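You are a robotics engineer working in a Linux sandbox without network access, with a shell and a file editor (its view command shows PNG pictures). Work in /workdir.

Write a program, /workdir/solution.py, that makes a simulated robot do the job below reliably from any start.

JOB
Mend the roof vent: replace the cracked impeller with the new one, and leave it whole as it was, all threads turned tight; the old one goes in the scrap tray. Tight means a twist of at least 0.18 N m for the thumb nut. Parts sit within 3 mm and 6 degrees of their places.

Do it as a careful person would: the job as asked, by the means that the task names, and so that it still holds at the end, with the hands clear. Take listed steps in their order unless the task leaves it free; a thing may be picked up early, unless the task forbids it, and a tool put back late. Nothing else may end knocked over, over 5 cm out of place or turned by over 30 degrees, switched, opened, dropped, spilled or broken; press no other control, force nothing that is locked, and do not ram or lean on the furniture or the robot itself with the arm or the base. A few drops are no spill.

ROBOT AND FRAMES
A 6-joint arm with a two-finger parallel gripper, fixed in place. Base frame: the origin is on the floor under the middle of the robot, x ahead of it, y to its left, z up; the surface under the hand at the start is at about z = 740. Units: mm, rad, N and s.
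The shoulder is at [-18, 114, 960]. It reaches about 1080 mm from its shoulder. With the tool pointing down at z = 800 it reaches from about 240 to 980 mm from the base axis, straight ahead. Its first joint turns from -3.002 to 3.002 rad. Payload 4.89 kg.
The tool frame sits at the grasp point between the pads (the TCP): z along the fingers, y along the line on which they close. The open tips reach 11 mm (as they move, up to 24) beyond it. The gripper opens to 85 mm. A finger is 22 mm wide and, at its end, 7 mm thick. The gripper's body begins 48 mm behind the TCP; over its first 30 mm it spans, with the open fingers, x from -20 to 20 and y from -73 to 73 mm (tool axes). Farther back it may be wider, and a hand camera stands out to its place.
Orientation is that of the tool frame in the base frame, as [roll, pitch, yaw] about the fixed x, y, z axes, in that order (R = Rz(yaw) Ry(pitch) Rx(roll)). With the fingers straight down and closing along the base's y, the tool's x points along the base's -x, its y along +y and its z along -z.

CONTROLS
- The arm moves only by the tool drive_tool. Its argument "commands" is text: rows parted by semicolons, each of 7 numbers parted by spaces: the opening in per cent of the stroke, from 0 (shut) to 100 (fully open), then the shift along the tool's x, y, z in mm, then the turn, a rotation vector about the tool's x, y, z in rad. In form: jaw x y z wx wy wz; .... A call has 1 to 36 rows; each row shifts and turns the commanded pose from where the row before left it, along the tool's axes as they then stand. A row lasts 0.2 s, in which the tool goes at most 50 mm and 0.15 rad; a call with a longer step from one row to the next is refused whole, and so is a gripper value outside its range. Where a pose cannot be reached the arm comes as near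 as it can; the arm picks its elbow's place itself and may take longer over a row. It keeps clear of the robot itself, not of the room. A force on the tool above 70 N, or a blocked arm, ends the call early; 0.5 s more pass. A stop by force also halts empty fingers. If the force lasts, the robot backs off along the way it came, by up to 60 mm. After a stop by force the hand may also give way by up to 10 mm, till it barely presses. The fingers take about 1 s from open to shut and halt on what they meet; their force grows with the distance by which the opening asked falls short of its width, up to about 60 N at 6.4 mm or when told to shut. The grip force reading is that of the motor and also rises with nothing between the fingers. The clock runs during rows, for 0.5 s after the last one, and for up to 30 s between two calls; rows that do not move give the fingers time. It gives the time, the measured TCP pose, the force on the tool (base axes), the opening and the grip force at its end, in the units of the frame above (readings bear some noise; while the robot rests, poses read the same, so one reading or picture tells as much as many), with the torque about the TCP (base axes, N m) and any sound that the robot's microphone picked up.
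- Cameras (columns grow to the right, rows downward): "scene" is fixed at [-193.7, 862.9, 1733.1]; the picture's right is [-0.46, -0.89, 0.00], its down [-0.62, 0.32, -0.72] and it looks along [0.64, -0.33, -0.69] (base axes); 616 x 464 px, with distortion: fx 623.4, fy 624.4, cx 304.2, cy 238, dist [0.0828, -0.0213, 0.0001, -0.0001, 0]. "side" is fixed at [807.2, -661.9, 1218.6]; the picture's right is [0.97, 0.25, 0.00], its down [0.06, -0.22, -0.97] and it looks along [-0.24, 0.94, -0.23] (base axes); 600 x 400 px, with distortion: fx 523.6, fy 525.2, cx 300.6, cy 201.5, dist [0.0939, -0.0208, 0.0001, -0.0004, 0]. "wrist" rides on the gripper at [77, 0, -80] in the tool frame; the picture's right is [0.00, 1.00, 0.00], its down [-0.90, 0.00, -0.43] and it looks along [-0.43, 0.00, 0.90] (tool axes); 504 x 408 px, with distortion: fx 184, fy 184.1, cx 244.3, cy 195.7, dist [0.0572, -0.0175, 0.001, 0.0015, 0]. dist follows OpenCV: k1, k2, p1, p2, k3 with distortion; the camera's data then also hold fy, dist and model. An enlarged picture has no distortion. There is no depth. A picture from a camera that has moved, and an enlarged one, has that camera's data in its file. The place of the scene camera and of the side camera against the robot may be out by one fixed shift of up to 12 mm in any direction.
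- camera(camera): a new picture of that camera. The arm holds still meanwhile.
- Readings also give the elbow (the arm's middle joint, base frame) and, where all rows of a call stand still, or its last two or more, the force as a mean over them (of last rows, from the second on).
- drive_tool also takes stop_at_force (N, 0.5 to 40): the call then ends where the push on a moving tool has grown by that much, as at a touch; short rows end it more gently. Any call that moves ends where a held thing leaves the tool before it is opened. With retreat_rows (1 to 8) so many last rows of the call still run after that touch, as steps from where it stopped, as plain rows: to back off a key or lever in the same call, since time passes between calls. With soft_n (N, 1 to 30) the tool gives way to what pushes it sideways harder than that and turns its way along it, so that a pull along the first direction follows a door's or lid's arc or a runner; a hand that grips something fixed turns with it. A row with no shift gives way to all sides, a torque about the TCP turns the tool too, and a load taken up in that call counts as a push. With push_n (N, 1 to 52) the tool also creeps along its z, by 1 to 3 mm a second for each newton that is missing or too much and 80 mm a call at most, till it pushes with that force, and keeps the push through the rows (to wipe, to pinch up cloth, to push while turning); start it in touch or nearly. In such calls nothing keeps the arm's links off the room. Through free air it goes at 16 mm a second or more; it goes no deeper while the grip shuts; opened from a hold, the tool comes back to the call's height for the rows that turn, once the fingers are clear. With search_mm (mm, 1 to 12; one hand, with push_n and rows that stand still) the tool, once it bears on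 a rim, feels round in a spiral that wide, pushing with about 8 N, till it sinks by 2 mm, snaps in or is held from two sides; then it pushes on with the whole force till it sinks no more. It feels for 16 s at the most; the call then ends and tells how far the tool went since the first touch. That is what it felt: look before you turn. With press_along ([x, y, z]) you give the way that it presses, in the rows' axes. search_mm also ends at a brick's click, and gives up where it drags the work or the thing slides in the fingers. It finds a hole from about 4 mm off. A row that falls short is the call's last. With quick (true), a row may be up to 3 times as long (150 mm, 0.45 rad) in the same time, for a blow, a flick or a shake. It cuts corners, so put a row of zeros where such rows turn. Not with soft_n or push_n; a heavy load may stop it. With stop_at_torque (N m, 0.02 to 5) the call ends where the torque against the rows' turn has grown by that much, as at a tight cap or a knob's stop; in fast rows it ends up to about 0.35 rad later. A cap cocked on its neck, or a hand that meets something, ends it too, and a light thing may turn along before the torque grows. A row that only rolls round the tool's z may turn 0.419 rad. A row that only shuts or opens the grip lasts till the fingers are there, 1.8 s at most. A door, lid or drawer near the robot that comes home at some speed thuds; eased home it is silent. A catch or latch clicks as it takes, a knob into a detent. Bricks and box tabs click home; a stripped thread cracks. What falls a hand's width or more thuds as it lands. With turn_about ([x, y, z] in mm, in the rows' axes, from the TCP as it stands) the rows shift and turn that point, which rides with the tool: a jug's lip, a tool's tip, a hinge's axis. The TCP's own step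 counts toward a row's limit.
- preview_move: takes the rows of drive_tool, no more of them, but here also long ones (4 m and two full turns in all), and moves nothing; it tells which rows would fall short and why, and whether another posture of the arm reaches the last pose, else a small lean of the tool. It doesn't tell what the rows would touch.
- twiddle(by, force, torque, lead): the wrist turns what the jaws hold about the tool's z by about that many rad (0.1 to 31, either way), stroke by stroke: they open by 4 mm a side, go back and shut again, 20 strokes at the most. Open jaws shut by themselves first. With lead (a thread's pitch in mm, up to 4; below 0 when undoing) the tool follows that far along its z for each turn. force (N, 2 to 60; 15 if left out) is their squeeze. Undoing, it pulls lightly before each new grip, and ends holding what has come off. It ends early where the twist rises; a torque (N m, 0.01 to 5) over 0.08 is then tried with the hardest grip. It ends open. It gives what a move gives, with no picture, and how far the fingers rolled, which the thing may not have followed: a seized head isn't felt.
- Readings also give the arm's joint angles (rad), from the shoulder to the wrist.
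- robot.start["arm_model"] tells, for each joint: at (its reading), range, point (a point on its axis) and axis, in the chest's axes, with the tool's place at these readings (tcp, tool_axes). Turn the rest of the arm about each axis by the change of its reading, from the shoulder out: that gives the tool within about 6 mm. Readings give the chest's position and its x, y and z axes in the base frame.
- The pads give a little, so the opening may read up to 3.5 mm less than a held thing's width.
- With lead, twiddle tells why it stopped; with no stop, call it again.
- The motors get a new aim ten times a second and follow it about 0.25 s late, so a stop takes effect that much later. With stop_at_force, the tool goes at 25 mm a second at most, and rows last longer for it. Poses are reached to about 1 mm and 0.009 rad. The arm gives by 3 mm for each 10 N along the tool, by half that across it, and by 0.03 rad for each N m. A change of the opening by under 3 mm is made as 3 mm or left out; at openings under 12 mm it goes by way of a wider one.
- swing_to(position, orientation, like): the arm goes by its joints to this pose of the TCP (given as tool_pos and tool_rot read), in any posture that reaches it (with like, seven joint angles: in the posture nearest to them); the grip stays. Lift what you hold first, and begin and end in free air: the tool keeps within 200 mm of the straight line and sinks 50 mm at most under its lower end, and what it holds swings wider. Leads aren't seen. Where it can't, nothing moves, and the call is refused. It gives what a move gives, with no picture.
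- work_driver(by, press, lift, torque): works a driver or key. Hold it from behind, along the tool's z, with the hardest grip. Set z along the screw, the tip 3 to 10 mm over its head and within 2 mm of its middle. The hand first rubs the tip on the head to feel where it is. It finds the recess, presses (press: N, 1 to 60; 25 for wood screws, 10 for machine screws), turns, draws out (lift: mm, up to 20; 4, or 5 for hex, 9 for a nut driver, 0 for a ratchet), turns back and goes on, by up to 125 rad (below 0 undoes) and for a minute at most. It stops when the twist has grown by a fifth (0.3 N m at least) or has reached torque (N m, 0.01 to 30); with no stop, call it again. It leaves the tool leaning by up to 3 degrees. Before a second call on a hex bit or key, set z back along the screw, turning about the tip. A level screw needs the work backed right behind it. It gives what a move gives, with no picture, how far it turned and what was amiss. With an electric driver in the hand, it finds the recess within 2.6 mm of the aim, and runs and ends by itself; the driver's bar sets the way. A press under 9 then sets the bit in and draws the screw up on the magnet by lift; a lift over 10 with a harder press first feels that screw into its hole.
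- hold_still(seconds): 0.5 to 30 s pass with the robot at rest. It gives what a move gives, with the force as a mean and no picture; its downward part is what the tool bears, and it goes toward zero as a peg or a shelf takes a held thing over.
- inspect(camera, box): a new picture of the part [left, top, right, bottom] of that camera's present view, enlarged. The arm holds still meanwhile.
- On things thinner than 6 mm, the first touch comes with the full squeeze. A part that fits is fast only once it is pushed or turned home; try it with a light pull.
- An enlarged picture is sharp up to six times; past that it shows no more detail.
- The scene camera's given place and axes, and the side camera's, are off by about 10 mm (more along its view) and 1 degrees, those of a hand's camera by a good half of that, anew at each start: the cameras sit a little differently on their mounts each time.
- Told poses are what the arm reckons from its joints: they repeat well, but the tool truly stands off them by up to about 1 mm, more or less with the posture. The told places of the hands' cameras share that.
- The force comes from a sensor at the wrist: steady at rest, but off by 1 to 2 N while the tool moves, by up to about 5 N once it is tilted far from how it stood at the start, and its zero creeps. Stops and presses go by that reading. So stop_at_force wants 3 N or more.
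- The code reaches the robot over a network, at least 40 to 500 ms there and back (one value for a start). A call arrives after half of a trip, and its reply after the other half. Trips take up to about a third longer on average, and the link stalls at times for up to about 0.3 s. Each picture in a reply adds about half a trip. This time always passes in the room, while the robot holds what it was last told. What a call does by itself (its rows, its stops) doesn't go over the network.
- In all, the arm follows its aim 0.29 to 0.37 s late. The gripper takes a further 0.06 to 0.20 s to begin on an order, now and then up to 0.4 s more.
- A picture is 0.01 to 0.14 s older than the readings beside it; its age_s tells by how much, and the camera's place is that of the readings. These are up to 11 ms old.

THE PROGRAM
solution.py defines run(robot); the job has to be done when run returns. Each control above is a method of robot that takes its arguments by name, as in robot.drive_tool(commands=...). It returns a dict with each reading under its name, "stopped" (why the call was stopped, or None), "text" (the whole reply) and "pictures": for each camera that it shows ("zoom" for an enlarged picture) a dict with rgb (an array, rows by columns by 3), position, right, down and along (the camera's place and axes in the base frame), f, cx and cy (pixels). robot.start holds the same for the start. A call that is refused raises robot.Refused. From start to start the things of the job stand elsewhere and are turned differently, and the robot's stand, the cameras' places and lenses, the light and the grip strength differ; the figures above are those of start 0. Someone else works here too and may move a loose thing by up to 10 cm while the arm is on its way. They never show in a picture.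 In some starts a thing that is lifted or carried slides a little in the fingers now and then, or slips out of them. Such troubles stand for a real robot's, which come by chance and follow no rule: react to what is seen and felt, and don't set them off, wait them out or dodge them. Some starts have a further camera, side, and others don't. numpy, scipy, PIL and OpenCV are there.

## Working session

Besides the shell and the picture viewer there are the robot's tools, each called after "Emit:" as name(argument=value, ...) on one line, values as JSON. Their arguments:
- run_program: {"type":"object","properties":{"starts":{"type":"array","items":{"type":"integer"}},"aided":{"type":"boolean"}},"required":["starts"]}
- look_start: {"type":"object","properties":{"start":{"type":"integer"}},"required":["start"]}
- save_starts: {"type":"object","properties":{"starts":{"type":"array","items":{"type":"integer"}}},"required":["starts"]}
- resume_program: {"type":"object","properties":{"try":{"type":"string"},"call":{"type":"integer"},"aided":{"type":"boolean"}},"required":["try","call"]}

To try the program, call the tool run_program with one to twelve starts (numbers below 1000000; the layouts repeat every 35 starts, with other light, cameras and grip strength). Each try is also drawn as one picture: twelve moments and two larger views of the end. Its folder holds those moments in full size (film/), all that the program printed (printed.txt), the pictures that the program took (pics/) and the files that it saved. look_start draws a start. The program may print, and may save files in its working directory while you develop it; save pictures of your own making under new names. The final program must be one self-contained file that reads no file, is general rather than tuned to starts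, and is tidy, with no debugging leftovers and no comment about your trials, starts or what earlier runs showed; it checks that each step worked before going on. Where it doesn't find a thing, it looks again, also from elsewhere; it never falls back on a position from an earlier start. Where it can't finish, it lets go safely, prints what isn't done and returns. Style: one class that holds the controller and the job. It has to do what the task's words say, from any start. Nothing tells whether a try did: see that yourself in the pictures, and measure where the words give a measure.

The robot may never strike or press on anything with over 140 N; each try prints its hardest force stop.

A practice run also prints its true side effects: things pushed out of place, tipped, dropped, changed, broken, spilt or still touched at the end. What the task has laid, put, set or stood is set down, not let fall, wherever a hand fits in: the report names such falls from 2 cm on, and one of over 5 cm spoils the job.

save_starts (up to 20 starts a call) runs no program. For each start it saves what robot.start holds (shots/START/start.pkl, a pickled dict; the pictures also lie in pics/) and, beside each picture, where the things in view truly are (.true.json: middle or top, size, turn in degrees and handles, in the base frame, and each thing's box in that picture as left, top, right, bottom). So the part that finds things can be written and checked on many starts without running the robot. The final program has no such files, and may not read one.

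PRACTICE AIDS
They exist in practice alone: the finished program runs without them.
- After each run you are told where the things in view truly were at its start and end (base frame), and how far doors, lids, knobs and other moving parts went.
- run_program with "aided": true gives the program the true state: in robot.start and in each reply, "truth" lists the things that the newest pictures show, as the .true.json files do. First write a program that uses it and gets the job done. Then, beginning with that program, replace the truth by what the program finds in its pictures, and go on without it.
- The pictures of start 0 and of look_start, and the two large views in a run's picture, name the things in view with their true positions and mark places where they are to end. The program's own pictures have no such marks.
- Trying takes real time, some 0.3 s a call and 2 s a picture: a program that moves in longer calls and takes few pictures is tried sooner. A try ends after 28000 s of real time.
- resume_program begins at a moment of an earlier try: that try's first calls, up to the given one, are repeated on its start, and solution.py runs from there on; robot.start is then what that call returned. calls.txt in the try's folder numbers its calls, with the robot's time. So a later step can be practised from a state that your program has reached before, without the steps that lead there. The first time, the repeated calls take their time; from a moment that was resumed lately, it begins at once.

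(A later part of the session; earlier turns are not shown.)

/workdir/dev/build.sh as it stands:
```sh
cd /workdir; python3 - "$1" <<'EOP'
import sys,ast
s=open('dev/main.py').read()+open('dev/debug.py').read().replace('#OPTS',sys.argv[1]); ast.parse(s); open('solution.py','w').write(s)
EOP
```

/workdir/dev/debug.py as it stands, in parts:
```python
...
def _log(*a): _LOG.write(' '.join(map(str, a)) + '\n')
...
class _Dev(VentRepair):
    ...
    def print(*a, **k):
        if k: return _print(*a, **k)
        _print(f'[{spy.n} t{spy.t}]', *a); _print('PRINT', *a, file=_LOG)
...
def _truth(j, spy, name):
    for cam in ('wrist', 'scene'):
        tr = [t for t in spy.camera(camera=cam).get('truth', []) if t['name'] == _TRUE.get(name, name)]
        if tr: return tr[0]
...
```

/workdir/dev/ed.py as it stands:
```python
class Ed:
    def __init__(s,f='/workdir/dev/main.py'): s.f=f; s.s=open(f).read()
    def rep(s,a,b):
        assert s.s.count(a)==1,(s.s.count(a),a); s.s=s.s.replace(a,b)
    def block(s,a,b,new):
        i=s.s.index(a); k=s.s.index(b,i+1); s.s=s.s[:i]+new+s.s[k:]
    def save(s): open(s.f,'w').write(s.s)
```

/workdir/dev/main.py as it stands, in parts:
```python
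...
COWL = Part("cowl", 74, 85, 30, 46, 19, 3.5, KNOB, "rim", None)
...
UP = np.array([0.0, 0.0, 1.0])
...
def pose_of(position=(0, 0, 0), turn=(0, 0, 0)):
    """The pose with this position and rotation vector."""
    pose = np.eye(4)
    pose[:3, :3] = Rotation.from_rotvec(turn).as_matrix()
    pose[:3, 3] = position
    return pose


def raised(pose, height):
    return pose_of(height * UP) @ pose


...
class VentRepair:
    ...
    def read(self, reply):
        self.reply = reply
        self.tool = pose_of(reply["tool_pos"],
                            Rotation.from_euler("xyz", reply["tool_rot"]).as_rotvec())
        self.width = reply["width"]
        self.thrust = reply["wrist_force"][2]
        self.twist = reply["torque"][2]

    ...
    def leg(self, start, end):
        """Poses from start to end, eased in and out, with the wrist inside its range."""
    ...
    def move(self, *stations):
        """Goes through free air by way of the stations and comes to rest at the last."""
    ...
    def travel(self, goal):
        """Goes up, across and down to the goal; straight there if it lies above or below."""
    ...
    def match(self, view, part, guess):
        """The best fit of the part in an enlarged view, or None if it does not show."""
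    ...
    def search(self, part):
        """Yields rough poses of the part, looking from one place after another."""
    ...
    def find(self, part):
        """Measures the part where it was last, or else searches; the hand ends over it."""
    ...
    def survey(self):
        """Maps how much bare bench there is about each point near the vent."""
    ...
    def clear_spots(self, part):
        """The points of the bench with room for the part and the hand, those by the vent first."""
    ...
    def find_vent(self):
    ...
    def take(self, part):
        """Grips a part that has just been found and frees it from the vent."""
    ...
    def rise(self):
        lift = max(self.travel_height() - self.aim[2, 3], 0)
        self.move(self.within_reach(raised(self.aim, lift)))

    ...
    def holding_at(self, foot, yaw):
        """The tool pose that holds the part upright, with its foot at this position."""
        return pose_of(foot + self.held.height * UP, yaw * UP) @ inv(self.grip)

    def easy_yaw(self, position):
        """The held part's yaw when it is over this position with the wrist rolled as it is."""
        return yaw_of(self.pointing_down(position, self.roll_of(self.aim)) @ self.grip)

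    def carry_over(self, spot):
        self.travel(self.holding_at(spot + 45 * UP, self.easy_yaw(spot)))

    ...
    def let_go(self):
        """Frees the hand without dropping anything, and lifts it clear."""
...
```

```bash
cd /workdir/runs; python3 - <<'E'
import glob,re,numpy as np,os
n=0
for d in sorted(glob.glob('0[12]*_start*')+glob.glob('033*')):
    r=int(d[:3])
    if r<19 or 26<=r<=32: continue
    f=d+'/log.txt'
    if not os.path.exists(f): continue
    L=open(f).read().split('\n'); n+=1
    vent=None; last=None; step=''
    for i,l in enumerate(L):
        m=re.match(r'  ADJUST \[\s*([\d.]+)\s+([\d.]+)\s+([\d.]+)',l)
        if m: vent=np.array([float(x) for x in m.groups()])-[0,0,133]
        if l.startswith('==== BRING'): step=l[11:].split(' call')[0]
        m=re.match(r'(\d+) t([\d.]+) (\S+) \[([-\d.]+), ([-\d.]+), ([-\d.]+)\]',l)
        if m:
            p=np.array([float(x) for x in m.groups()[3:]]); t=float(m.group(2))
            if 'left the tool' in l or ('slipped' in L[i+1] and 'PRINT' in L[i+1]):
                if 'injected' in l: continue
                row=re.search(r'row (\d+)',l)
                print(d,step.ljust(28),m.group(3)[-22:].ljust(22),'row',row and row.group(1),'since grip %.1fs'%(t-g[0]),'moved xy %.0f z %.0f'%(np.linalg.norm((p-g[1])[:2]),p[2]-g[1][2]),'r %.0f z %.0f'%(np.linalg.norm((p-vent)[:2]),p[2]-vent[2]))
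            if 'close_on' in m.group(3): g=(t,p)
print(n,'tries')
E
```

```text
020_start12 cowl park                    park/set_down/feel     row 8 since grip 16.5s moved xy 232 z -28 r 232 z 109
020_start12 cowl park                    let_go/rise/move       row 3 since grip 17.5s moved xy 232 z -15 r 232 z 122
020_start12 new impeller fit_impeller    take/rise/move         row 6 since grip 1.6s moved xy 0 z 101 r 187 z 146
020_start4 cowl park                    take/rise/move         row 5 since grip 6.5s moved xy 1 z 51 r 0 z 187
020_start4 thumb nut park               park/travel/move       row 20 since grip 16.3s moved xy 157 z 19 r 157 z 126
021_start14 cowl park                    park/travel/move       row None since grip 12.6s moved xy 145 z 51 r 145 z 188
021_start14 cowl park                    park/travel/move       row None since grip 8.4s moved xy 197 z 14 r 250 z 134
021_start14 thumb nut park               park/travel/move       row None since grip 21.4s moved xy 40 z 19 r 40 z 126
021_start15 cowl park                    park/travel/move       row None since grip 12.0s moved xy 86 z 51 r 85 z 188
021_start15 thumb nut park               park/travel/move       row 14 since grip 16.1s moved xy 83 z 20 r 83 z 126
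021_start16 cowl park                    park/travel/move       row None since grip 14.1s moved xy 238 z -3 r 238 z 135
021_start16 cracked impeller scrap       take/rise/move         row None since grip 8.0s moved xy 1 z 64 r 1 z 146
021_start16 cracked impeller scrap       scrap/travel/move      row None since grip 10.3s moved xy 96 z 64 r 96 z 146
021_start17 cowl park                    park/set_down/move     row None since grip 15.5s moved xy 233 z -2 r 233 z 134
021_start17 thumb nut park               park/travel/move       row None since grip 22.3s moved xy 141 z 18 r 142 z 127
021_start17 cracked impeller scrap       take/rise/move         row None since grip 8.4s moved xy 0 z 63 r 0 z 144
021_start17 thumb nut screw_on           _onto_vent/travel/move row None since grip 8.8s moved xy 122 z 102 r 1 z 127
021_start18 cowl park                    park/travel/move       row None since grip 15.5s moved xy 232 z -3 r 232 z 136
021_start18 thumb nut park               park/travel/move       row None since grip 21.3s moved xy 133 z 20 r 132 z 127
021_start19 cowl park                    take/rise/move         row 5 since grip 7.4s moved xy 1 z 51 r 1 z 189
021_start19 thumb nut park               park/travel/move       row None since grip 23.4s moved xy 172 z -35 r 171 z 71
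021_start19 new impeller fit_impeller    _onto_vent/travel/move row None since grip 7.8s moved xy 178 z 102 r 37 z 147
021_start19 new impeller fit_impeller    r/lower_onto_vent/move row None since grip 11.2s moved xy 123 z 86 r 1 z 134
021_start19 thumb nut screw_on           _onto_vent/travel/move row None since grip 10.9s moved xy 166 z 102 r 5 z 128
021_start20 thumb nut park               park/travel/move       row None since grip 21.1s moved xy 103 z 20 r 103 z 127
021_start20 cracked impeller scrap       take/rise/move         row None since grip 9.2s moved xy 0 z 64 r 1 z 145
021_start20 cracked impeller scrap       take/rise/move         row None since grip 9.8s moved xy 0 z 64 r 1 z 146
021_start20 cracked impeller scrap       scrap/travel/move      row None since grip 14.0s moved xy 193 z 48 r 193 z 130
021_start20 new impeller fit_impeller    _onto_vent/travel/move row None since grip 8.8s moved xy 203 z 103 r 1 z 149
021_start21 cowl park                    park/travel/move       row None since grip 13.5s moved xy 196 z 51 r 195 z 188
021_start22 cowl park                    park/travel/move       row None since grip 12.9s moved xy 229 z 13 r 229 z 149
021_start22 new impeller fit_impeller    _onto_vent/travel/move row None since grip 7.7s moved xy 225 z 103 r 0 z 149
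021_start22 new impeller fit_impeller    _onto_vent/travel/move row None since grip 8.3s moved xy 140 z 99 r 1 z 148
021_start23 cowl park                    park/travel/move       row None since grip 16.1s moved xy 269 z 52 r 269 z 189
021_start23 thumb nut park               park/travel/move       row None since grip 22.5s moved xy 49 z 20 r 50 z 127
022_start15 thumb nut screw_on           _onto_vent/travel/move row 11 since grip 3.6s moved xy 235 z 97 r 9 z 122
023_start32 cowl snap_on                 _onto_vent/travel/move row 5 since grip 2.5s moved xy 22 z 101 r 208 z 191
023_start37 thumb nut park               park/set_down/feel     row 5 since grip 18.7s moved xy 174 z -57 r 174 z 50
023_start37 thumb nut screw_on           _onto_vent/travel/move row 8 since grip 3.2s moved xy 136 z 98 r 61 z 124
024_start101 cowl park                    stats/rise/move        row 5 since grip 1.3s moved xy 0 z 97 r 121 z 123
024_start104 cowl park                    stats/rise/move        row 5 since grip 1.5s moved xy 1 z 85 r 95 z 125
033_start152 thumb nut park               carry_over/travel/move row 10 since grip 16.0s moved xy 206 z -5 r 206 z 101
033_start155 thumb nut park               carry_over/travel/move row 7 since grip 15.7s moved xy 162 z 19 r 163 z 125
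033_start160 cowl park                    carry_over/travel/move row 4 since grip 7.8s moved xy 15 z 52 r 15 z 190
033_start160 cowl park                    carry_over/travel/move row 12 since grip 7.3s moved xy 233 z 40 r 233 z 179
033_start160 thumb nut park               carry_over/travel/move row 8 since grip 15.7s moved xy 176 z 19 r 177 z 124
60 tries
```

View /workdir/runs/034_start162/film.png

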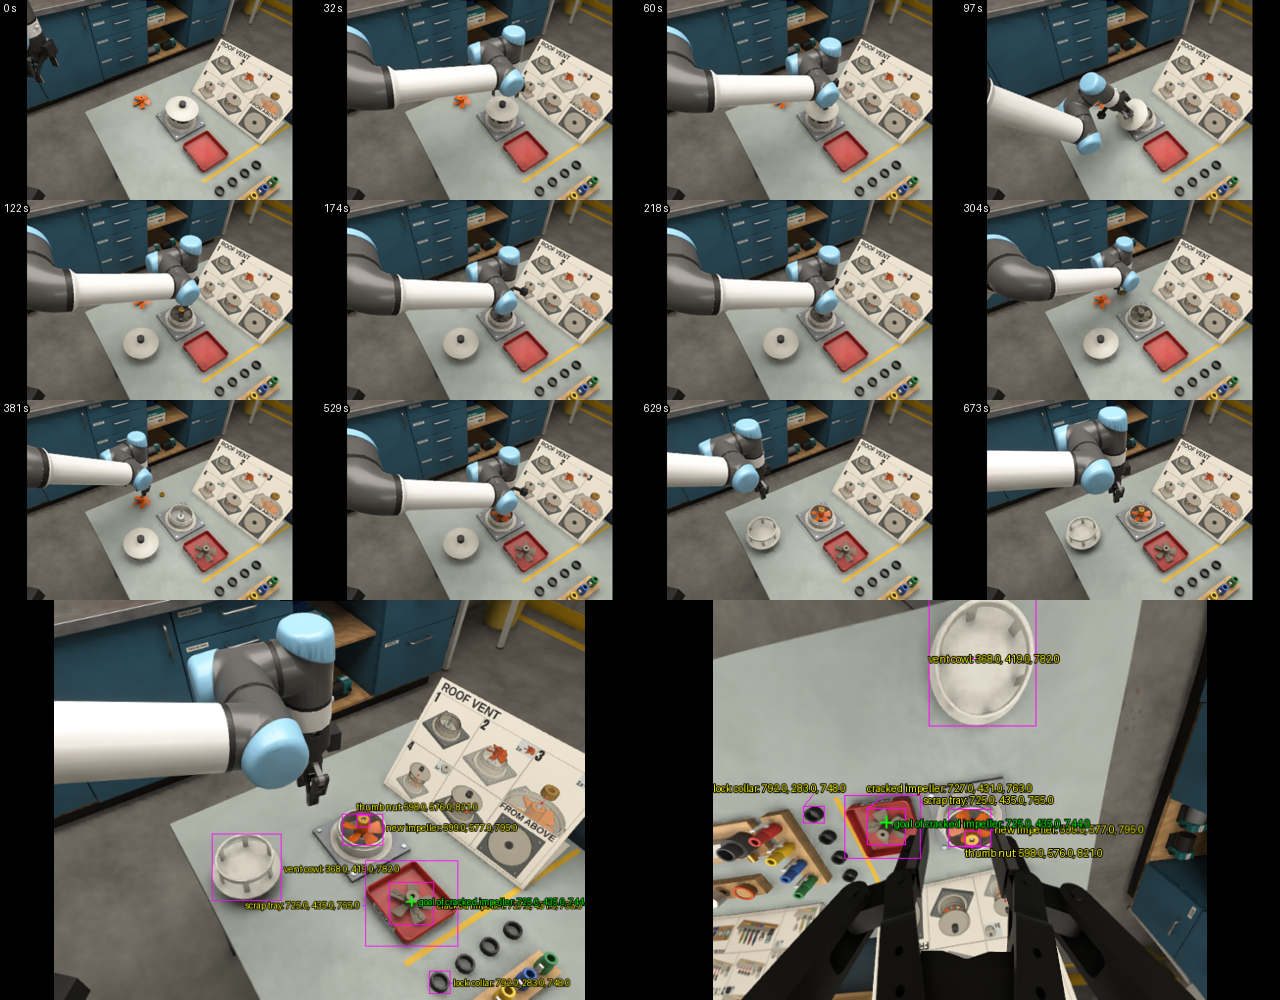

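```bash
cd /workdir/dev; python3 - <<'E'
from ed import Ed
e=Ed()
e.rep('''    def carry_over(self, spot):
        self.travel(self.holding_at(spot + 45 * UP, self.easy_yaw(spot)))
''','''    def carry_over(self, spot):
        """Brings the held part over the spot. The cowl stays turned as it was on the vent."""
        yaw = 0 if self.held == COWL else self.easy_yaw(spot)
        self.travel(self.holding_at(spot + 45 * UP, yaw))
''')
e.save()
E
sh build.sh ""
```

```text
(no output)
```

Emit:
run_program(starts=[167,168,169,170,171,172,173,174,175,176,177,178])

```text
start 167: the program ran to its end; ended at 527 s after 292 calls; force stops 0; side effects: none; picture: runs/035_start167/film.png
truly, at the start (base frame, mm): new impeller middle [521.0, 760.0, 759.0], turned 81.0 degrees; vent cowl middle [668.0, 647.0, 831.0], turned -45.0 degrees; cracked impeller middle [669.0, 646.0, 795.0], turned -45.0 degrees; scrap top [795.0, 506.0, 744.0], turned -45.0 degrees
truly, at the end (base frame, mm): new impeller middle [668.0, 649.0, 795.0], turned 99.0 degrees; vent cowl middle [668.0, 647.0, 831.0], turned -45.0 degrees; cracked impeller middle [797.0, 502.0, 763.0], turned -57.0 degrees; scrap top [795.0, 506.0, 744.0], turned -45.0 degrees; scrap tray middle [795.0, 506.0, 755.0], turned -45.0 degrees; leaflet middle [853.0, 808.0, 873.0], turned -37.0 degrees; lock collar middle [863.0, 354.0, 748.0], turned -45.0 degrees
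[290 t523.3] The vent is mended.

start 168: the program ran to its end; ended at 578 s after 291 calls; force stops 0; side effects: none; picture: runs/035_start168/film.png
truly, at the start (base frame, mm): new impeller middle [604.0, 624.0, 759.0], turned -9.0 degrees; vent cowl middle [704.0, 541.0, 831.0], turned -45.0 degrees; cracked impeller middle [705.0, 540.0, 795.0], turned -45.0 degrees; scrap top [831.0, 400.0, 744.0], turned -45.0 degrees
truly, at the end (base frame, mm): new impeller middle [704.0, 540.0, 795.0], turned -45.0 degrees; vent cowl middle [704.0, 541.0, 831.0], turned -45.0 degrees; cracked impeller middle [832.0, 396.0, 763.0], turned -57.0 degrees; scrap top [831.0, 400.0, 744.0], turned -45.0 degrees; scrap tray middle [831.0, 400.0, 755.0], turned -45.0 degrees; leaflet middle [897.0, 716.0, 873.0], turned -46.0 degrees
[289 t573.3] The vent is mended.

start 169: the program ran to its end; ended at 560 s after 301 calls; force stops 0; side effects: none; picture: runs/035_start169/film.png
truly, at the start (base frame, mm): new impeller middle [376.0, 518.0, 759.0], turned -133.0 degrees; vent cowl middle [562.0, 541.0, 831.0], turned -45.0 degrees; cracked impeller middle [563.0, 540.0, 795.0], turned -45.0 degrees; scrap top [689.0, 400.0, 744.0], turned -45.0 degrees; scrap tray middle [689.0, 400.0, 755.0], turned -45.0 degrees; lock collar middle [757.0, 247.0, 748.0], turned -45.0 degrees; lock collar middle [803.0, 294.0, 748.0], turned -45.0 degrees
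truly, at the end (base frame, mm): new impeller middle [561.0, 540.0, 795.0], turned -117.0 degrees; vent cowl middle [562.0, 541.0, 831.0], turned -45.0 degrees; cracked impeller middle [692.0, 396.0, 763.0], turned -56.0 degrees; scrap top [689.0, 400.0, 744.0], turned -45.0 degrees; scrap tray middle [689.0, 400.0, 755.0], turned -45.0 degrees; lock collar middle [757.0, 247.0, 748.0], turned -45.0 degrees
[123 t226.6] Setback: the thumb nut slipped out of the fingers
[194 t352.0] Setback: the thumb nut slipped out of the fingers
[204 t369.8] Taking the thumb nut again
[299 t556.4] The vent is mended.

start 170: the program ran to its end; ended at 580 s after 300 calls; force stops 0; side effects: none; picture: runs/035_start170/film.png
truly, at the start (base frame, mm): new impeller middle [417.0, 589.0, 759.0], turned 79.0 degrees; vent cowl middle [633.0, 541.0, 831.0], turned -45.0 degrees; cracked impeller middle [634.0, 540.0, 795.0], turned -45.0 degrees; scrap top [760.0, 400.0, 744.0], turned -45.0 degrees
truly, at the end (base frame, mm): new impeller middle [634.0, 542.0, 795.0], turned 26.0 degrees; vent cowl middle [633.0, 541.0, 831.0], turned -46.0 degrees; cracked impeller middle [762.0, 396.0, 763.0], turned -58.0 degrees; scrap top [760.0, 400.0, 744.0], turned -45.0 degrees; scrap tray middle [760.0, 400.0, 755.0], turned -45.0 degrees; leaflet middle [856.0, 652.0, 873.0], turned -32.0 degrees; lock collar middle [827.0, 248.0, 748.0], turned -45.0 degrees
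[37 t70.2] Setback: the cowl slipped out of the fingers
[298 t575.4] The vent is mended.

start 171: the program ran to its end; ended at 564 s after 299 calls; force stops 0; side effects: none; picture: runs/035_start171/film.png
truly, at the start (base frame, mm): new impeller middle [410.0, 533.0, 759.0], turned -128.0 degrees; vent cowl middle [562.0, 612.0, 831.0], turned -45.0 degrees; cracked impeller middle [563.0, 611.0, 795.0], turned -45.0 degrees; scrap top [689.0, 470.0, 744.0], turned -45.0 degrees
truly, at the end (base frame, mm): new impeller middle [562.0, 611.0, 795.0], turned -117.0 degrees; vent cowl middle [562.0, 612.0, 831.0], turned -45.0 degrees; cracked impeller middle [692.0, 466.0, 763.0], turned -59.0 degrees; scrap top [689.0, 470.0, 744.0], turned -45.0 degrees; scrap tray middle [689.0, 470.0, 755.0], turned -45.0 degrees; lock collar middle [757.0, 318.0, 748.0], turned -45.0 degrees
[190 t350.5] Setback: the fingers missed the thumb nut
[207 t377.2] Taking the thumb nut again
[297 t559.8] The vent is mended.

start 172: the program ran to its end; ended at 523 s after 286 calls; force stops 0; side effects: none; picture: runs/035_start172/film.png
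truly, at the start (base frame, mm): new impeller middle [467.0, 646.0, 759.0], turned 117.0 degrees; vent cowl middle [668.0, 576.0, 831.0], turned -45.0 degrees; cracked impeller middle [669.0, 575.0, 795.0], turned -45.0 degrees; scrap top [795.0, 435.0, 744.0], turned -45.0 degrees
truly, at the end (base frame, mm): new impeller middle [668.0, 578.0, 795.0], turned 103.0 degrees; vent cowl middle [668.0, 576.0, 831.0], turned -45.0 degrees; cracked impeller middle [797.0, 431.0, 763.0], turned -57.0 degrees; scrap top [795.0, 435.0, 744.0], turned -45.0 degrees; scrap tray middle [795.0, 435.0, 755.0], turned -45.0 degrees; lock collar middle [863.0, 283.0, 748.0], turned -45.0 degrees
[284 t519.3] The vent is mended.

start 173: the program ran to its end; ended at 557 s after 293 calls; force stops 0; side effects: none; picture: runs/035_start173/film.png
truly, at the start (base frame, mm): new impeller middle [437.0, 734.0, 759.0], turned 28.0 degrees; vent cowl middle [597.0, 647.0, 831.0], turned -45.0 degrees; cracked impeller middle [598.0, 646.0, 795.0], turned -45.0 degrees; scrap top [725.0, 506.0, 744.0], turned -45.0 degrees
truly, at the end (base frame, mm): new impeller middle [599.0, 648.0, 795.0], turned 27.0 degrees; vent cowl middle [597.0, 647.0, 831.0], turned -45.0 degrees; cracked impeller middle [727.0, 502.0, 763.0], turned -58.0 degrees; scrap top [725.0, 506.0, 744.0], turned -45.0 degrees; scrap tray middle [725.0, 506.0, 755.0], turned -45.0 degrees; lock collar middle [792.0, 354.0, 748.0], turned -45.0 degrees; leaflet middle [795.0, 810.0, 873.0], turned -28.0 degrees
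[127 t233.9] Setback: the thumb nut slipped out of the fingers
[291 t552.8] The vent is mended.

start 174: the program ran to its end; ended at 555 s after 296 calls; force stops 0; side effects: none; picture: runs/035_start174/film.png
truly, at the start (base frame, mm): new impeller middle [488.0, 707.0, 759.0], turned 69.0 degrees; vent cowl middle [598.0, 576.0, 831.0], turned -45.0 degrees; cracked impeller middle [598.0, 575.0, 795.0], turned -45.0 degrees; scrap top [725.0, 435.0, 744.0], turned -45.0 degrees
truly, at the end (base frame, mm): new impeller middle [599.0, 577.0, 795.0], turned 26.0 degrees; vent cowl middle [598.0, 576.0, 831.0], turned -45.0 degrees; cracked impeller middle [726.0, 431.0, 763.0], turned -59.0 degrees; scrap top [725.0, 435.0, 744.0], turned -45.0 degrees; scrap tray middle [725.0, 435.0, 755.0], turned -45.0 degrees; leaflet middle [706.0, 767.0, 873.0], turned -40.0 degrees; lock collar middle [792.0, 283.0, 748.0], turned -45.0 degrees
[294 t551.1] The vent is mended.

start 175: the program ran to its end; ended at 648 s after 298 calls; force stops 0; side effects: none; picture: runs/035_start175/film.png
truly, at the start (base frame, mm): new impeller middle [462.0, 475.0, 759.0], turned -95.0 degrees; vent cowl middle [598.0, 576.0, 831.0], turned -45.0 degrees; cracked impeller middle [598.0, 575.0, 795.0], turned -45.0 degrees; scrap top [725.0, 435.0, 744.0], turned -45.0 degrees
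truly, at the end (base frame, mm): new impeller middle [597.0, 575.0, 795.0], turned -118.0 degrees; vent cowl middle [598.0, 576.0, 831.0], turned -42.0 degrees; cracked impeller middle [727.0, 431.0, 763.0], turned -54.0 degrees; scrap top [725.0, 435.0, 744.0], turned -45.0 degrees; scrap tray middle [725.0, 435.0, 755.0], turned -45.0 degrees; leaflet middle [789.0, 722.0, 873.0], turned -51.0 degrees; lock collar middle [792.0, 283.0, 748.0], turned -45.0 degrees
[35 t74.2] Setback: the cowl slipped out of the fingers
[43 t86.0] Taking the cowl again
[296 t642.5] The vent is mended.

start 176: the program ran to its end; ended at 590 s after 304 calls; force stops 0; side effects: none; picture: runs/035_start176/film.png
truly, at the start (base frame, mm): new impeller middle [357.0, 739.0, 759.0], turned -54.0 degrees; vent cowl middle [491.0, 612.0, 831.0], turned -45.0 degrees; cracked impeller middle [492.0, 611.0, 795.0], turned -45.0 degrees; scrap top [619.0, 470.0, 744.0], turned -45.0 degrees; lock collar middle [686.0, 318.0, 748.0], turned -45.0 degrees; scrap tray middle [619.0, 470.0, 755.0], turned -45.0 degrees; red valve middle [745.0, 264.0, 779.0], turned -45.0 degrees; lock collar middle [733.0, 365.0, 748.0], turned -45.0 degrees; yellow valve middle [783.0, 303.0, 779.0], turned -45.0 degrees; blue valve middle [822.0, 341.0, 779.0], turned -45.0 degrees; lock collar middle [779.0, 412.0, 748.0], turned -45.0 degrees; valve holder middle [806.0, 325.0, 751.0], turned -45.0 degrees; green valve middle [860.0, 379.0, 779.0], turned -45.0 degrees
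truly, at the end (base frame, mm): new impeller middle [492.0, 611.0, 795.0], turned -45.0 degrees; vent cowl middle [491.0, 612.0, 831.0], turned 9.0 degrees; cracked impeller middle [620.0, 467.0, 763.0], turned -60.0 degrees; scrap top [619.0, 470.0, 744.0], turned -45.0 degrees; scrap tray middle [619.0, 470.0, 755.0], turned -45.0 degrees; lock collar middle [686.0, 318.0, 748.0], turned -45.0 degrees; lock collar middle [733.0, 365.0, 748.0], turned -45.0 degrees; leaflet middle [626.0, 832.0, 873.0], turned -47.0 degrees
[35 t65.8] Setback: the cowl slipped out of the fingers
[302 t585.8] The vent is mended.

start 177: the program ran to its end; ended at 562 s after 289 calls; force stops 0; side effects: none; picture: runs/035_start177/film.png
truly, at the start (base frame, mm): new impeller middle [538.0, 726.0, 759.0], turned 45.0 degrees; vent cowl middle [704.0, 612.0, 831.0], turned -45.0 degrees; cracked impeller middle [705.0, 611.0, 795.0], turned -45.0 degrees; scrap top [831.0, 470.0, 744.0], turned -45.0 degrees
truly, at the end (base frame, mm): new impeller middle [705.0, 612.0, 795.0], turned 27.0 degrees; vent cowl middle [704.0, 612.0, 831.0], turned -45.0 degrees; cracked impeller middle [833.0, 467.0, 763.0], turned -57.0 degrees; scrap top [831.0, 470.0, 744.0], turned -45.0 degrees; scrap tray middle [831.0, 470.0, 755.0], turned -45.0 degrees; leaflet middle [930.0, 728.0, 873.0], turned -50.0 degrees; lock collar middle [898.0, 318.0, 748.0], turned -45.0 degrees
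[121 t230.0] Setback: the thumb nut slipped out of the fingers
[287 t557.3] The vent is mended.

start 178: the program ran to its end; ended at 557 s after 281 calls; force stops 0; side effects: none; picture: runs/035_start178/film.png
truly, at the start (base frame, mm): new impeller middle [410.0, 746.0, 759.0], turned 128.0 degrees; vent cowl middle [562.0, 683.0, 831.0], turned -45.0 degrees; cracked impeller middle [563.0, 682.0, 795.0], turned -45.0 degrees; scrap top [689.0, 541.0, 744.0], turned -45.0 degrees; red valve middle [816.0, 335.0, 779.0], turned -45.0 degrees
truly, at the end (base frame, mm): new impeller middle [562.0, 684.0, 795.0], turned 99.0 degrees; vent cowl middle [562.0, 683.0, 831.0], turned -45.0 degrees; cracked impeller middle [690.0, 537.0, 763.0], turned -59.0 degrees; scrap top [689.0, 541.0, 744.0], turned -45.0 degrees; scrap tray middle [689.0, 541.0, 755.0], turned -45.0 degrees; lock collar middle [756.0, 389.0, 748.0], turned -45.0 degrees; leaflet middle [761.0, 849.0, 873.0], turned -30.0 degrees; lock collar middle [803.0, 436.0, 748.0], turned -45.0 degrees
[279 t552.5] The vent is mended.
```

```bash
cd /workdir/runs; for s in 169 170 173 175 176 177; do echo == $s; grep ADJUST 035_start$s/log.txt | tail -1 | cut -c1-40; grep -B1 -A8 "left the tool" 035_start$s/log.txt | grep -v "move \[.*w [04]*[0-9]\.[0-9]$\|jaws" | cut -c1-190; done; grep -B6 "fingers missed" 035_start171/log.txt | cut -c1-200; grep -A12 "fingers missed" 035_start171/log.txt | grep MATCH | cut -c1-200
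```

```text
== 169
  ADJUST [562.51 541.38 872.9 ] [-2.25 -
122 t223.6 take/unscrew/spin [562.1, 541.2, 853.3] [-3.14, -0.003, -2.499] F [-0.4, -0.4, -0.9] Tz 0.0 w 26.7
123 t226.6 carry_over/travel/move [438.3, 633.8, 810.5] [-3.138, 0.005, -2.297] F [-0.3, -0.2, -0.2] Tz 0.02 w 0.0 stopped in row 12: the held thing left the tool; the commanded pose is now 
PRINT Setback: the thumb nut slipped out of the fingers
  MATCH#16 127 thumb nut wrist held=False guess [437.82 633.72 752.9 ] -> q 0.82 n 122 [438.02 634.27 751.6 ] tilt 1.0 yaw 166.4 cpu 0.2 None
  MATCH#17 127 thumb nut wrist held=False guess [437.82 633.72 752.9 ] -> q 0.78 n 109 [438.59 635.04 749.86] tilt 6.1 yaw 166.4 cpu 0.4 None
129 t240.1 scout/descend/feel [437.6, 634.2, 810.1] [3.138, 0.003, -2.286] F [-0.4, -0.1, -0.3] Tz 0.02 w 44.3
--
  GRIP thumb nut True pos [ 0.53  0.05 12.96] change [ 0.22 -0.15  0.02] rot [ 0.39  0.34 -0.  ]
194 t352.0 lower_onto_vent/travel/move [437.6, 633.8, 864.1] [-3.138, 0.0, -2.292] F [-0.4, 0.4, -0.7] Tz 0.02 w 0.0 stopped in row 4: the held thing left the tool; the commanded pose is now
PRINT Setback: the thumb nut slipped out of the fingers
  MATCH#33 198 thumb nut wrist held=False guess [437.24 633.4  752.9 ] -> q 0.82 n 123 [437.84 633.94 751.42] tilt 1.0 yaw -0.0 cpu 0.3 None
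  MATCH#34 198 thumb nut wrist held=False guess [437.24 633.4  752.9 ] -> q 0.78 n 107 [438.25 634.44 750.25] tilt 6.1 yaw 0.0 cpu 0.3 None
200 t365.6 scout/descend/feel [437.2, 633.8, 810.4] [3.14, 0.002, -2.291] F [-0.5, 0.4, 0.2] Tz 0.03 w 44.3
== 170
  ADJUST [633.57 540.15 872.7 ] [-1.42 -
36 t66.2 take/pull_off/nudge [633.5, 540.7, 891.0] [3.14, -0.002, -2.557] F [0.0, -0.2, -1.7] Tz -0.02 w 29.2 heard: pop
37 t70.2 carry_over/travel/move [497.7, 356.9, 875.9] [-3.14, -0.003, -2.555] F [0.3, 0.1, -0.4] Tz -0.01 w 0.0 stopped in row 15: the held thing left the tool; the commanded pose is now 
PRINT Setback: the cowl slipped out of the fingers
  MATCH#11 41 cowl wrist held=False guess [497.68 356.16 824.7 ] -> q 0.96 n 190 [484.6  343.2  824.66] tilt 0.1 yaw 0.1 cpu 0.3 None
43 t80.5 scout/descend/feel [485.0, 343.6, 873.8] [-3.141, -0.004, -2.707] F [0.2, -0.3, -0.1] Tz 0.0 w 46.5
== 173
  ADJUST [597.07 646.01 873.2 ] [-5.4  -
126 t231.4 carry_over/travel/move [413.2, 609.9, 811.9] [-3.133, 0.005, -2.288] F [0.1, -0.7, -1.1] Tz 0.02 w 27.3
127 t233.9 park/set_down/feel [413.4, 610.2, 781.3] [-3.133, 0.005, -2.288] F [0.3, -0.2, -0.1] Tz 0.02 w 0.0 stopped in row 7: the held thing left the tool; the commanded pose is now t
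PRINT Setback: the thumb nut slipped out of the fingers
  MATCH#16 131 thumb nut wrist held=False guess [413.38 610.32 753.2 ] -> q 0.87 n 128 [412.8  609.28 751.3 ] tilt 1.2 yaw 162.6 cpu 0.2 None
  MATCH#17 131 thumb nut wrist held=False guess [413.38 610.32 753.2 ] -> q 0.78 n 110 [413.8  610.54 748.18] tilt 6.1 yaw 162.7 cpu 0.3 None
133 t247.5 scout/descend/feel [412.7, 609.0, 807.9] [3.14, 0.0, -2.288] F [0.7, -0.5, 0.2] Tz 0.0 w 44.1
== 175
  ADJUST [598.23 576.37 873.2 ] [ -2.16 
34 t72.4 take/pull_off/nudge [598.1, 576.8, 892.0] [-3.138, 0.0, -2.494] F [0.5, 1.0, -0.6] Tz 0.0 w 29.6 heard: pop
35 t74.2 carry_over/travel/move [590.0, 541.8, 929.8] [-3.14, 0.002, -2.494] F [0.2, 0.8, 0.4] Tz 0.01 w 0.0 stopped in row 5: the held thing left the tool; the commanded pose is now t
PRINT Setback: the cowl slipped out of the fingers
  MATCH#11 39 cowl wrist held=False guess [589.89 541.97 873.2 ] -> q 0.82 n 80 [596.63 574.3  874.7 ] tilt 10.4 yaw 0.0 cpu 0.2 None
41 t84.4 scout/descend/feel [596.0, 573.6, 923.5] [3.076, 0.17, -2.5] F [0.1, 1.4, 0.8] Tz -0.02 w 46.7
== 176
  ADJUST [492.72 611.95 873.6 ] [ 5.17  
34 t62.3 take/pull_off/nudge [492.3, 612.6, 892.3] [3.14, 0.002, -2.367] F [0.2, 0.1, -1.3] Tz 0.0 w 30.0 heard: pop
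35 t65.8 carry_over/travel/move [376.8, 408.6, 876.0] [3.14, 0.002, -2.367] F [-0.1, -0.2, -0.1] Tz 0.01 w 0.0 stopped in row 15: the held thing left the tool; the commanded pose is now 
PRINT Setback: the cowl slipped out of the fingers
  MATCH#11 39 cowl wrist held=False guess [376.97 408.43 825.6 ] -> q 0.96 n 182 [365.95 359.44 825.56] tilt 0.1 yaw -0.1 cpu 0.3 None
41 t76.5 scout/descend/feel [365.9, 359.0, 875.1] [-3.138, 0.0, -2.564] F [-0.1, 0.0, 0.2] Tz 0.02 w 46.4
== 177
  ADJUST [703.13 611.36 872.9 ] [ 1.95 -
120 t227.8 take/unscrew/spin [702.8, 611.2, 854.9] [3.14, -0.003, -2.533] F [0.1, 0.9, -1.3] Tz -0.02 w 26.7
121 t230.0 carry_over/travel/move [551.7, 570.7, 865.7] [-3.14, -0.001, -2.461] F [0.2, 0.6, -0.6] Tz -0.02 w 0.0 stopped in row 7: the held thing left the tool; the commanded pose is now t
PRINT Setback: the thumb nut slipped out of the fingers
  MATCH#16 125 thumb nut wrist held=False guess [552.04 570.56 752.9 ] -> None cpu 0.3 None
  MATCH#17 125 thumb nut wrist held=False guess [552.04 570.56 752.9 ] -> None cpu 0.3 None
  MATCH#18 128 thumb nut wrist held=False guess [487.13 523.36 752.9 ] -> q 0.85 n 132 [491.67 522.31 750.69] tilt 1.5 yaw -0.6 cpu 0.3 None
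  MATCH#30 186 thumb nut wrist held=False guess [420.04 704.03 752.93] -> q 0.73 n 98 [420.1  704.29 752.64] tilt 1.3 yaw -0.0 cpu 0.3 None
  TAKE thumb nut  [420.02 704.17 752.91] tilt 0.0 yaw 0.0
187 t343.0 take/grasp/move [420.2, 704.0, 811.2] [-3.14, -0.004, -2.211] F [0.1, 0.3, 0.7] Tz 0.04 w 42.6
188 t346.9 take/grasp/feel [420.6, 704.3, 765.5] [-3.14, -0.004, -2.211] F [0.1, 0.1, 0.5] Tz 0.02 w 42.6
189 t348.5 grasp/close_on/jaws [420.6, 704.3, 765.6] [-3.14, -0.004, -2.211] F [-0.2, 0.4, 0.4] Tz 0.02 w 0.0
190 t350.5 grasp/close_on/jaws [420.6, 704.3, 765.6] [-3.14, -0.004, -2.211] F [-0.2, 0.3, 0.5] Tz 0.03 w 44.5
PRINT Setback: the fingers missed the thumb nut
  MATCH#31 194 thumb nut wrist held=False guess [420.02 704.17 752.91] -> None cpu 0.2 None
  MATCH#32 194 thumb nut wrist held=False guess [420.02 704.17 752.91] -> None cpu 0.3 None
  MATCH#33 196 thumb nut wrist held=False guess [420.02 704.17 752.91] -> None cpu 0.2 None
  MATCH#34 196 thumb nut wrist held=False guess [420.02 704.17 752.91] -> None cpu 0.2 None
  MATCH#35 199 thumb nut wrist held=False guess [356.94 644.13 752.9 ] -> q 0.78 n 141 [359.   645.12 752.9 ] tilt 0.1 yaw -0.0 cpu 0.3 None
  MATCH#36 199 thumb nut wrist held=False guess [356.94 644.13 752.9 ] -> q 0.58 n 116 [358.98 645.09 752.01] tilt 0.1 yaw 0.0 cpu 0.3 None
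```

```bash
cd /workdir/dev; cp main.py main_v5.py; grep -h Setback ../runs/025*/printed.txt; cat >> debug.py <<'E'
def routes(j, spy):
    global print
    loud = print
    def quiet(*a, **k): _log('PRINT', *a)
    j.find_vent(); j.survey(); out = []
    spot = j.clear_spots(COWL)[0]
    for n in range(MAXDROP):
        print = quiet
        try:
            j.let_go(); j.find(COWL); j.take(COWL); j.rise()
            d = (j.tray[:3, 3] if ROUTE == 'tray' else spot) - j.vent; d /= norm(d)
            prof = ((0, 95), (84, 95), (100, 68), (140, 68), (185, 25)) if ROUTE == 'hug' else ((0, 100), (230, 100)) if ROUTE == 'flat' else ((0, 95), (190, 95))
            P = [j.holding_at(j.vent + r * d + h * UP, 0) for r, h in prof]
            j.travel(P[0])
        except (RuntimeError, LookupError) as e: out.append(str(e)[:30]); break
        if ROUTE == 'hug':
            s = np.r_[0, np.cumsum(norm(np.diff(np.array(prof), axis=0), axis=1))]
            path = [j.holding_at(j.vent + np.interp(x, s, [p[0] for p in prof]) * d + np.interp(x, s, [p[1] for p in prof]) * UP, 0) for x in np.r_[np.arange(25, s[-1], 33), s[-1]]]
        else: path = j.leg(j.aim, P[-1])
        k = spy.rng.integers(*KS); path = (path + [path[-1]] * 3)[:k + 3]
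        poses = [j.aim] + path; rows = []
        for i, (b, c) in enumerate(zip(poses, poses[1:])):
            st = inv(b) @ c; rows.append(' '.join('%.4f' % v for v in [0 if i < k else 70, *st[:3, 3], *Rotation.from_matrix(st[:3, :3]).as_rotvec()]))
        j.read(spy.drive_tool(commands='; '.join(rows))); j.aim = j.tool.copy(); j.opening = 70
        j.held = None; j.fallen.add(COWL); spy.hold_still(seconds=3.0)
        j.move(raised(j.aim, 80)); t = _truth(j, spy, 'cowl'); rel = t and np.array(t['centre']) - j.vent
        out.append(f"k{k}:" + (f"r{norm(rel[:2]):.0f}/{t['tilt']}" if t and rel[2] > 0 else 'floor'))
        if not t or rel[2] < 0 or t['tilt'] > 50: break
        j.where[COWL] = pose_of(np.array(t['centre']) + 42 * UP)
    loud(ROUTE, *out)
E
sh build.sh "EXP='routes';ROUTE='flat';KS=(1,7);MAXDROP=8"
```

```text
Setback: the thumb nut slipped out of the fingers
Setback: the thumb nut slipped out of the fingers
Setback: the fingers missed the thumb nut
Setback: the thumb nut slipped out of the fingers
Setback: the new impeller slipped out of the fingers
Setback: the thumb nut slipped out of the fingers
```

Emit:
run_program(starts=[179,180,181,182,183,184,185,186], aided=true)

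```text
start 179: the program ran to its end; ended at 74 s after 40 calls; force stops 0; side effects: none; picture: runs/036_start179/film.png
truly, at the start (base frame, mm): new impeller middle [558.0, 758.0, 759.0], turned 161.0 degrees; vent cowl middle [704.0, 612.0, 831.0], turned -45.0 degrees; cracked impeller middle [705.0, 611.0, 795.0], turned -45.0 degrees; scrap top [831.0, 470.0, 744.0], turned -45.0 degrees
truly, at the end (base frame, mm): new impeller middle [558.0, 758.0, 759.0], turned 161.0 degrees; thumb nut middle [704.0, 612.0, 821.0], turned -45.0 degrees; vent cowl middle [535.0, 443.0, 783.0], turned -51.0 degrees; cracked impeller middle [705.0, 611.0, 795.0], turned -45.0 degrees; scrap top [831.0, 470.0, 744.0], turned -45.0 degrees; scrap tray middle [831.0, 470.0, 755.0], turned -45.0 degrees
[40 t73.5] flat k5:r239/149

start 180: the program ran to its end; ended at 134 s after 71 calls; force stops 0; side effects: none; picture: runs/036_start180/film.png
truly, at the start (base frame, mm): new impeller middle [450.0, 483.0, 759.0], turned 97.0 degrees; vent cowl middle [668.0, 506.0, 831.0], turned -45.0 degrees; cracked impeller middle [669.0, 505.0, 795.0], turned -45.0 degrees; scrap top [795.0, 364.0, 744.0], turned -45.0 degrees
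truly, at the end (base frame, mm): new impeller middle [450.0, 483.0, 759.0], turned 97.0 degrees; thumb nut middle [668.0, 506.0, 821.0], turned -45.0 degrees; vent cowl middle [516.0, 325.0, 782.0], turned -36.0 degrees; cracked impeller middle [669.0, 505.0, 795.0], turned -45.0 degrees; scrap top [795.0, 364.0, 744.0], turned -45.0 degrees; scrap tray middle [795.0, 364.0, 755.0], turned -45.0 degrees; lock collar middle [863.0, 212.0, 748.0], turned -45.0 degrees; lock collar middle [909.0, 259.0, 748.0], turned -45.0 degrees
[71 t133.8] flat k6:r253/0 k4:r205/0 the cowl slipped out of the fi

start 181: the program ran to its end; ended at 162 s after 108 calls; force stops 0; side effects: none; picture: runs/036_start181/film.png
truly, at the start (base frame, mm): new impeller middle [510.0, 721.0, 759.0], turned -9.0 degrees; vent cowl middle [668.0, 647.0, 831.0], turned -45.0 degrees; cracked impeller middle [669.0, 646.0, 795.0], turned -45.0 degrees; scrap top [795.0, 506.0, 744.0], turned -45.0 degrees
truly, at the end (base frame, mm): new impeller middle [510.0, 721.0, 759.0], turned -9.0 degrees; thumb nut middle [668.0, 647.0, 821.0], turned -45.0 degrees; vent cowl middle [602.0, 230.0, 782.0], turned -25.0 degrees; cracked impeller middle [669.0, 646.0, 795.0], turned -45.0 degrees; scrap top [795.0, 506.0, 744.0], turned -45.0 degrees; scrap tray middle [795.0, 506.0, 755.0], turned -45.0 degrees; lock collar middle [863.0, 354.0, 748.0], turned -45.0 degrees; lock collar middle [909.0, 400.0, 748.0], turned -45.0 degrees; red valve middle [922.0, 300.0, 779.0], turned -45.0 degrees; yellow valve middle [960.0, 338.0, 779.0], turned -45.0 degrees; lock collar middle [956.0, 447.0, 748.0], turned -45.0 degrees; valve holder middle [983.0, 361.0,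 751.0], turned -45.0 degrees; blue valve middle [998.0, 376.0, 779.0], turned -45.0 degrees; lock collar middle [1003.0, 494.0, 748.0], turned -45.0 degrees; green valve middle [1037.0, 414.0, 779.0], turned -45.0 degrees
[108 t160.5] flat k5:r170/0 k1:r423/0 the cowl is nowhere to be seen

start 182: the program ran to its end; ended at 108 s after 58 calls; force stops 0; side effects: rv cowl on the floor; picture: runs/036_start182/film.png
truly, at the start (base frame, mm): new impeller middle [509.0, 692.0, 759.0], turned 0.0 degrees; vent cowl middle [704.0, 612.0, 831.0], turned -45.0 degrees; cracked impeller middle [705.0, 611.0, 795.0], turned -45.0 degrees; scrap top [831.0, 470.0, 744.0], turned -45.0 degrees
truly, at the end (base frame, mm): new impeller middle [509.0, 692.0, 759.0], turned 0.0 degrees; thumb nut middle [704.0, 612.0, 821.0], turned -45.0 degrees; vent cowl middle [285.0, 15.0, 43.0], turned -62.0 degrees; cracked impeller middle [705.0, 611.0, 795.0], turned -45.0 degrees; scrap top [831.0, 470.0, 744.0], turned -45.0 degrees; scrap tray middle [831.0, 470.0, 755.0], turned -45.0 degrees; lock collar middle [898.0, 318.0, 748.0], turned -45.0 degrees; lock collar middle [945.0, 365.0, 748.0], turned -45.0 degrees
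[58 t107.7] flat k6:r215/0 k2:floor

start 183: the program ran to its end; ended at 90 s after 40 calls; force stops 0; side effects: none; picture: runs/036_start183/film.png
truly, at the start (base frame, mm): new impeller middle [529.0, 698.0, 759.0], turned 96.0 degrees; vent cowl middle [704.0, 612.0, 831.0], turned -45.0 degrees; cracked impeller middle [705.0, 611.0, 795.0], turned -45.0 degrees; scrap top [831.0, 470.0, 744.0], turned -45.0 degrees
truly, at the end (base frame, mm): new impeller middle [529.0, 698.0, 759.0], turned 96.0 degrees; thumb nut middle [704.0, 612.0, 821.0], turned -45.0 degrees; vent cowl middle [549.0, 403.0, 783.0], turned -32.0 degrees; cracked impeller middle [705.0, 611.0, 795.0], turned -45.0 degrees; scrap top [831.0, 470.0, 744.0], turned -45.0 degrees; scrap tray middle [831.0, 470.0, 755.0], turned -45.0 degrees; leaflet middle [824.0, 806.0, 873.0], turned -39.0 degrees; lock collar middle [898.0, 318.0, 748.0], turned -45.0 degrees; lock collar middle [945.0, 365.0, 748.0], turned -45.0 degrees
[40 t88.9] flat k1:r260/149

start 184: the program ran to its end; ended at 133 s after 77 calls; force stops 0; side effects: none; picture: runs/036_start184/film.png
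truly, at the start (base frame, mm): new impeller middle [538.0, 690.0, 759.0], turned 29.0 degrees; vent cowl middle [704.0, 612.0, 831.0], turned -45.0 degrees; cracked impeller middle [705.0, 611.0, 795.0], turned -45.0 degrees; scrap top [831.0, 470.0, 744.0], turned -45.0 degrees
truly, at the end (base frame, mm): new impeller middle [538.0, 690.0, 759.0], turned 29.0 degrees; thumb nut middle [704.0, 612.0, 821.0], turned -45.0 degrees; vent cowl middle [489.0, 349.0, 782.0], turned -54.0 degrees; cracked impeller middle [705.0, 611.0, 795.0], turned -45.0 degrees; scrap top [831.0, 470.0, 744.0], turned -45.0 degrees; scrap tray middle [831.0, 470.0, 755.0], turned -45.0 degrees; lock collar middle [898.0, 318.0, 748.0], turned -45.0 degrees; lock collar middle [945.0, 365.0, 748.0], turned -45.0 degrees; leaflet middle [929.0, 779.0, 873.0], turned -51.0 degrees
[77 t133.0] flat k4:r152/0 k4:r167/0 k1:r339/180

start 185: the program ran to its end; ended at 103 s after 58 calls; force stops 0; side effects: none; picture: runs/036_start185/film.png
truly, at the start (base frame, mm): new impeller middle [362.0, 550.0, 759.0], turned 41.0 degrees; vent cowl middle [597.0, 647.0, 831.0], turned -45.0 degrees; cracked impeller middle [598.0, 646.0, 795.0], turned -45.0 degrees; scrap top [725.0, 506.0, 744.0], turned -45.0 degrees
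truly, at the end (base frame, mm): new impeller middle [362.0, 550.0, 759.0], turned 41.0 degrees; thumb nut middle [597.0, 647.0, 821.0], turned -45.0 degrees; vent cowl middle [547.0, 433.0, 783.0], turned 20.0 degrees; cracked impeller middle [598.0, 646.0, 795.0], turned -45.0 degrees; scrap top [725.0, 506.0, 744.0], turned -45.0 degrees; scrap tray middle [725.0, 506.0, 755.0], turned -45.0 degrees; lock collar middle [792.0, 354.0, 748.0], turned -45.0 degrees; lock collar middle [838.0, 401.0, 748.0], turned -45.0 degrees; lock collar middle [885.0, 447.0, 748.0], turned -45.0 degrees; leaflet middle [739.0, 866.0, 873.0], turned -40.0 degrees; red valve middle [851.0, 300.0, 779.0], turned -45.0 degrees; yellow valve middle [889.0, 338.0, 779.0], turned -45.0 degrees
[58 t102.9] flat k6:r234/0 k1:r220/149

start 186: the program ran to its end; ended at 105 s after 60 calls; force stops 0; side effects: none; picture: runs/036_start186/film.png
truly, at the start (base frame, mm): new impeller middle [452.0, 632.0, 759.0], turned -104.0 degrees; vent cowl middle [597.0, 506.0, 831.0], turned -45.0 degrees; cracked impeller middle [598.0, 505.0, 795.0], turned -45.0 degrees; scrap top [725.0, 364.0, 744.0], turned -45.0 degrees
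truly, at the end (base frame, mm): new impeller middle [452.0, 632.0, 759.0], turned -104.0 degrees; thumb nut middle [597.0, 506.0, 821.0], turned -45.0 degrees; vent cowl middle [415.0, 322.0, 783.0], turned -35.0 degrees; cracked impeller middle [598.0, 505.0, 795.0], turned -45.0 degrees; scrap top [725.0, 364.0, 744.0], turned -45.0 degrees; scrap tray middle [725.0, 364.0, 755.0], turned -45.0 degrees; lock collar middle [792.0, 212.0, 748.0], turned -45.0 degrees; lock collar middle [839.0, 259.0, 748.0], turned -45.0 degrees
[60 t105.0] flat k6:r208/0 k2:r259/149
```

```bash
cd /workdir/dev; sh build.sh "EXP='routes';ROUTE='tray';KS=(1,5);MAXDROP=8"
```

```text
(no output)
```

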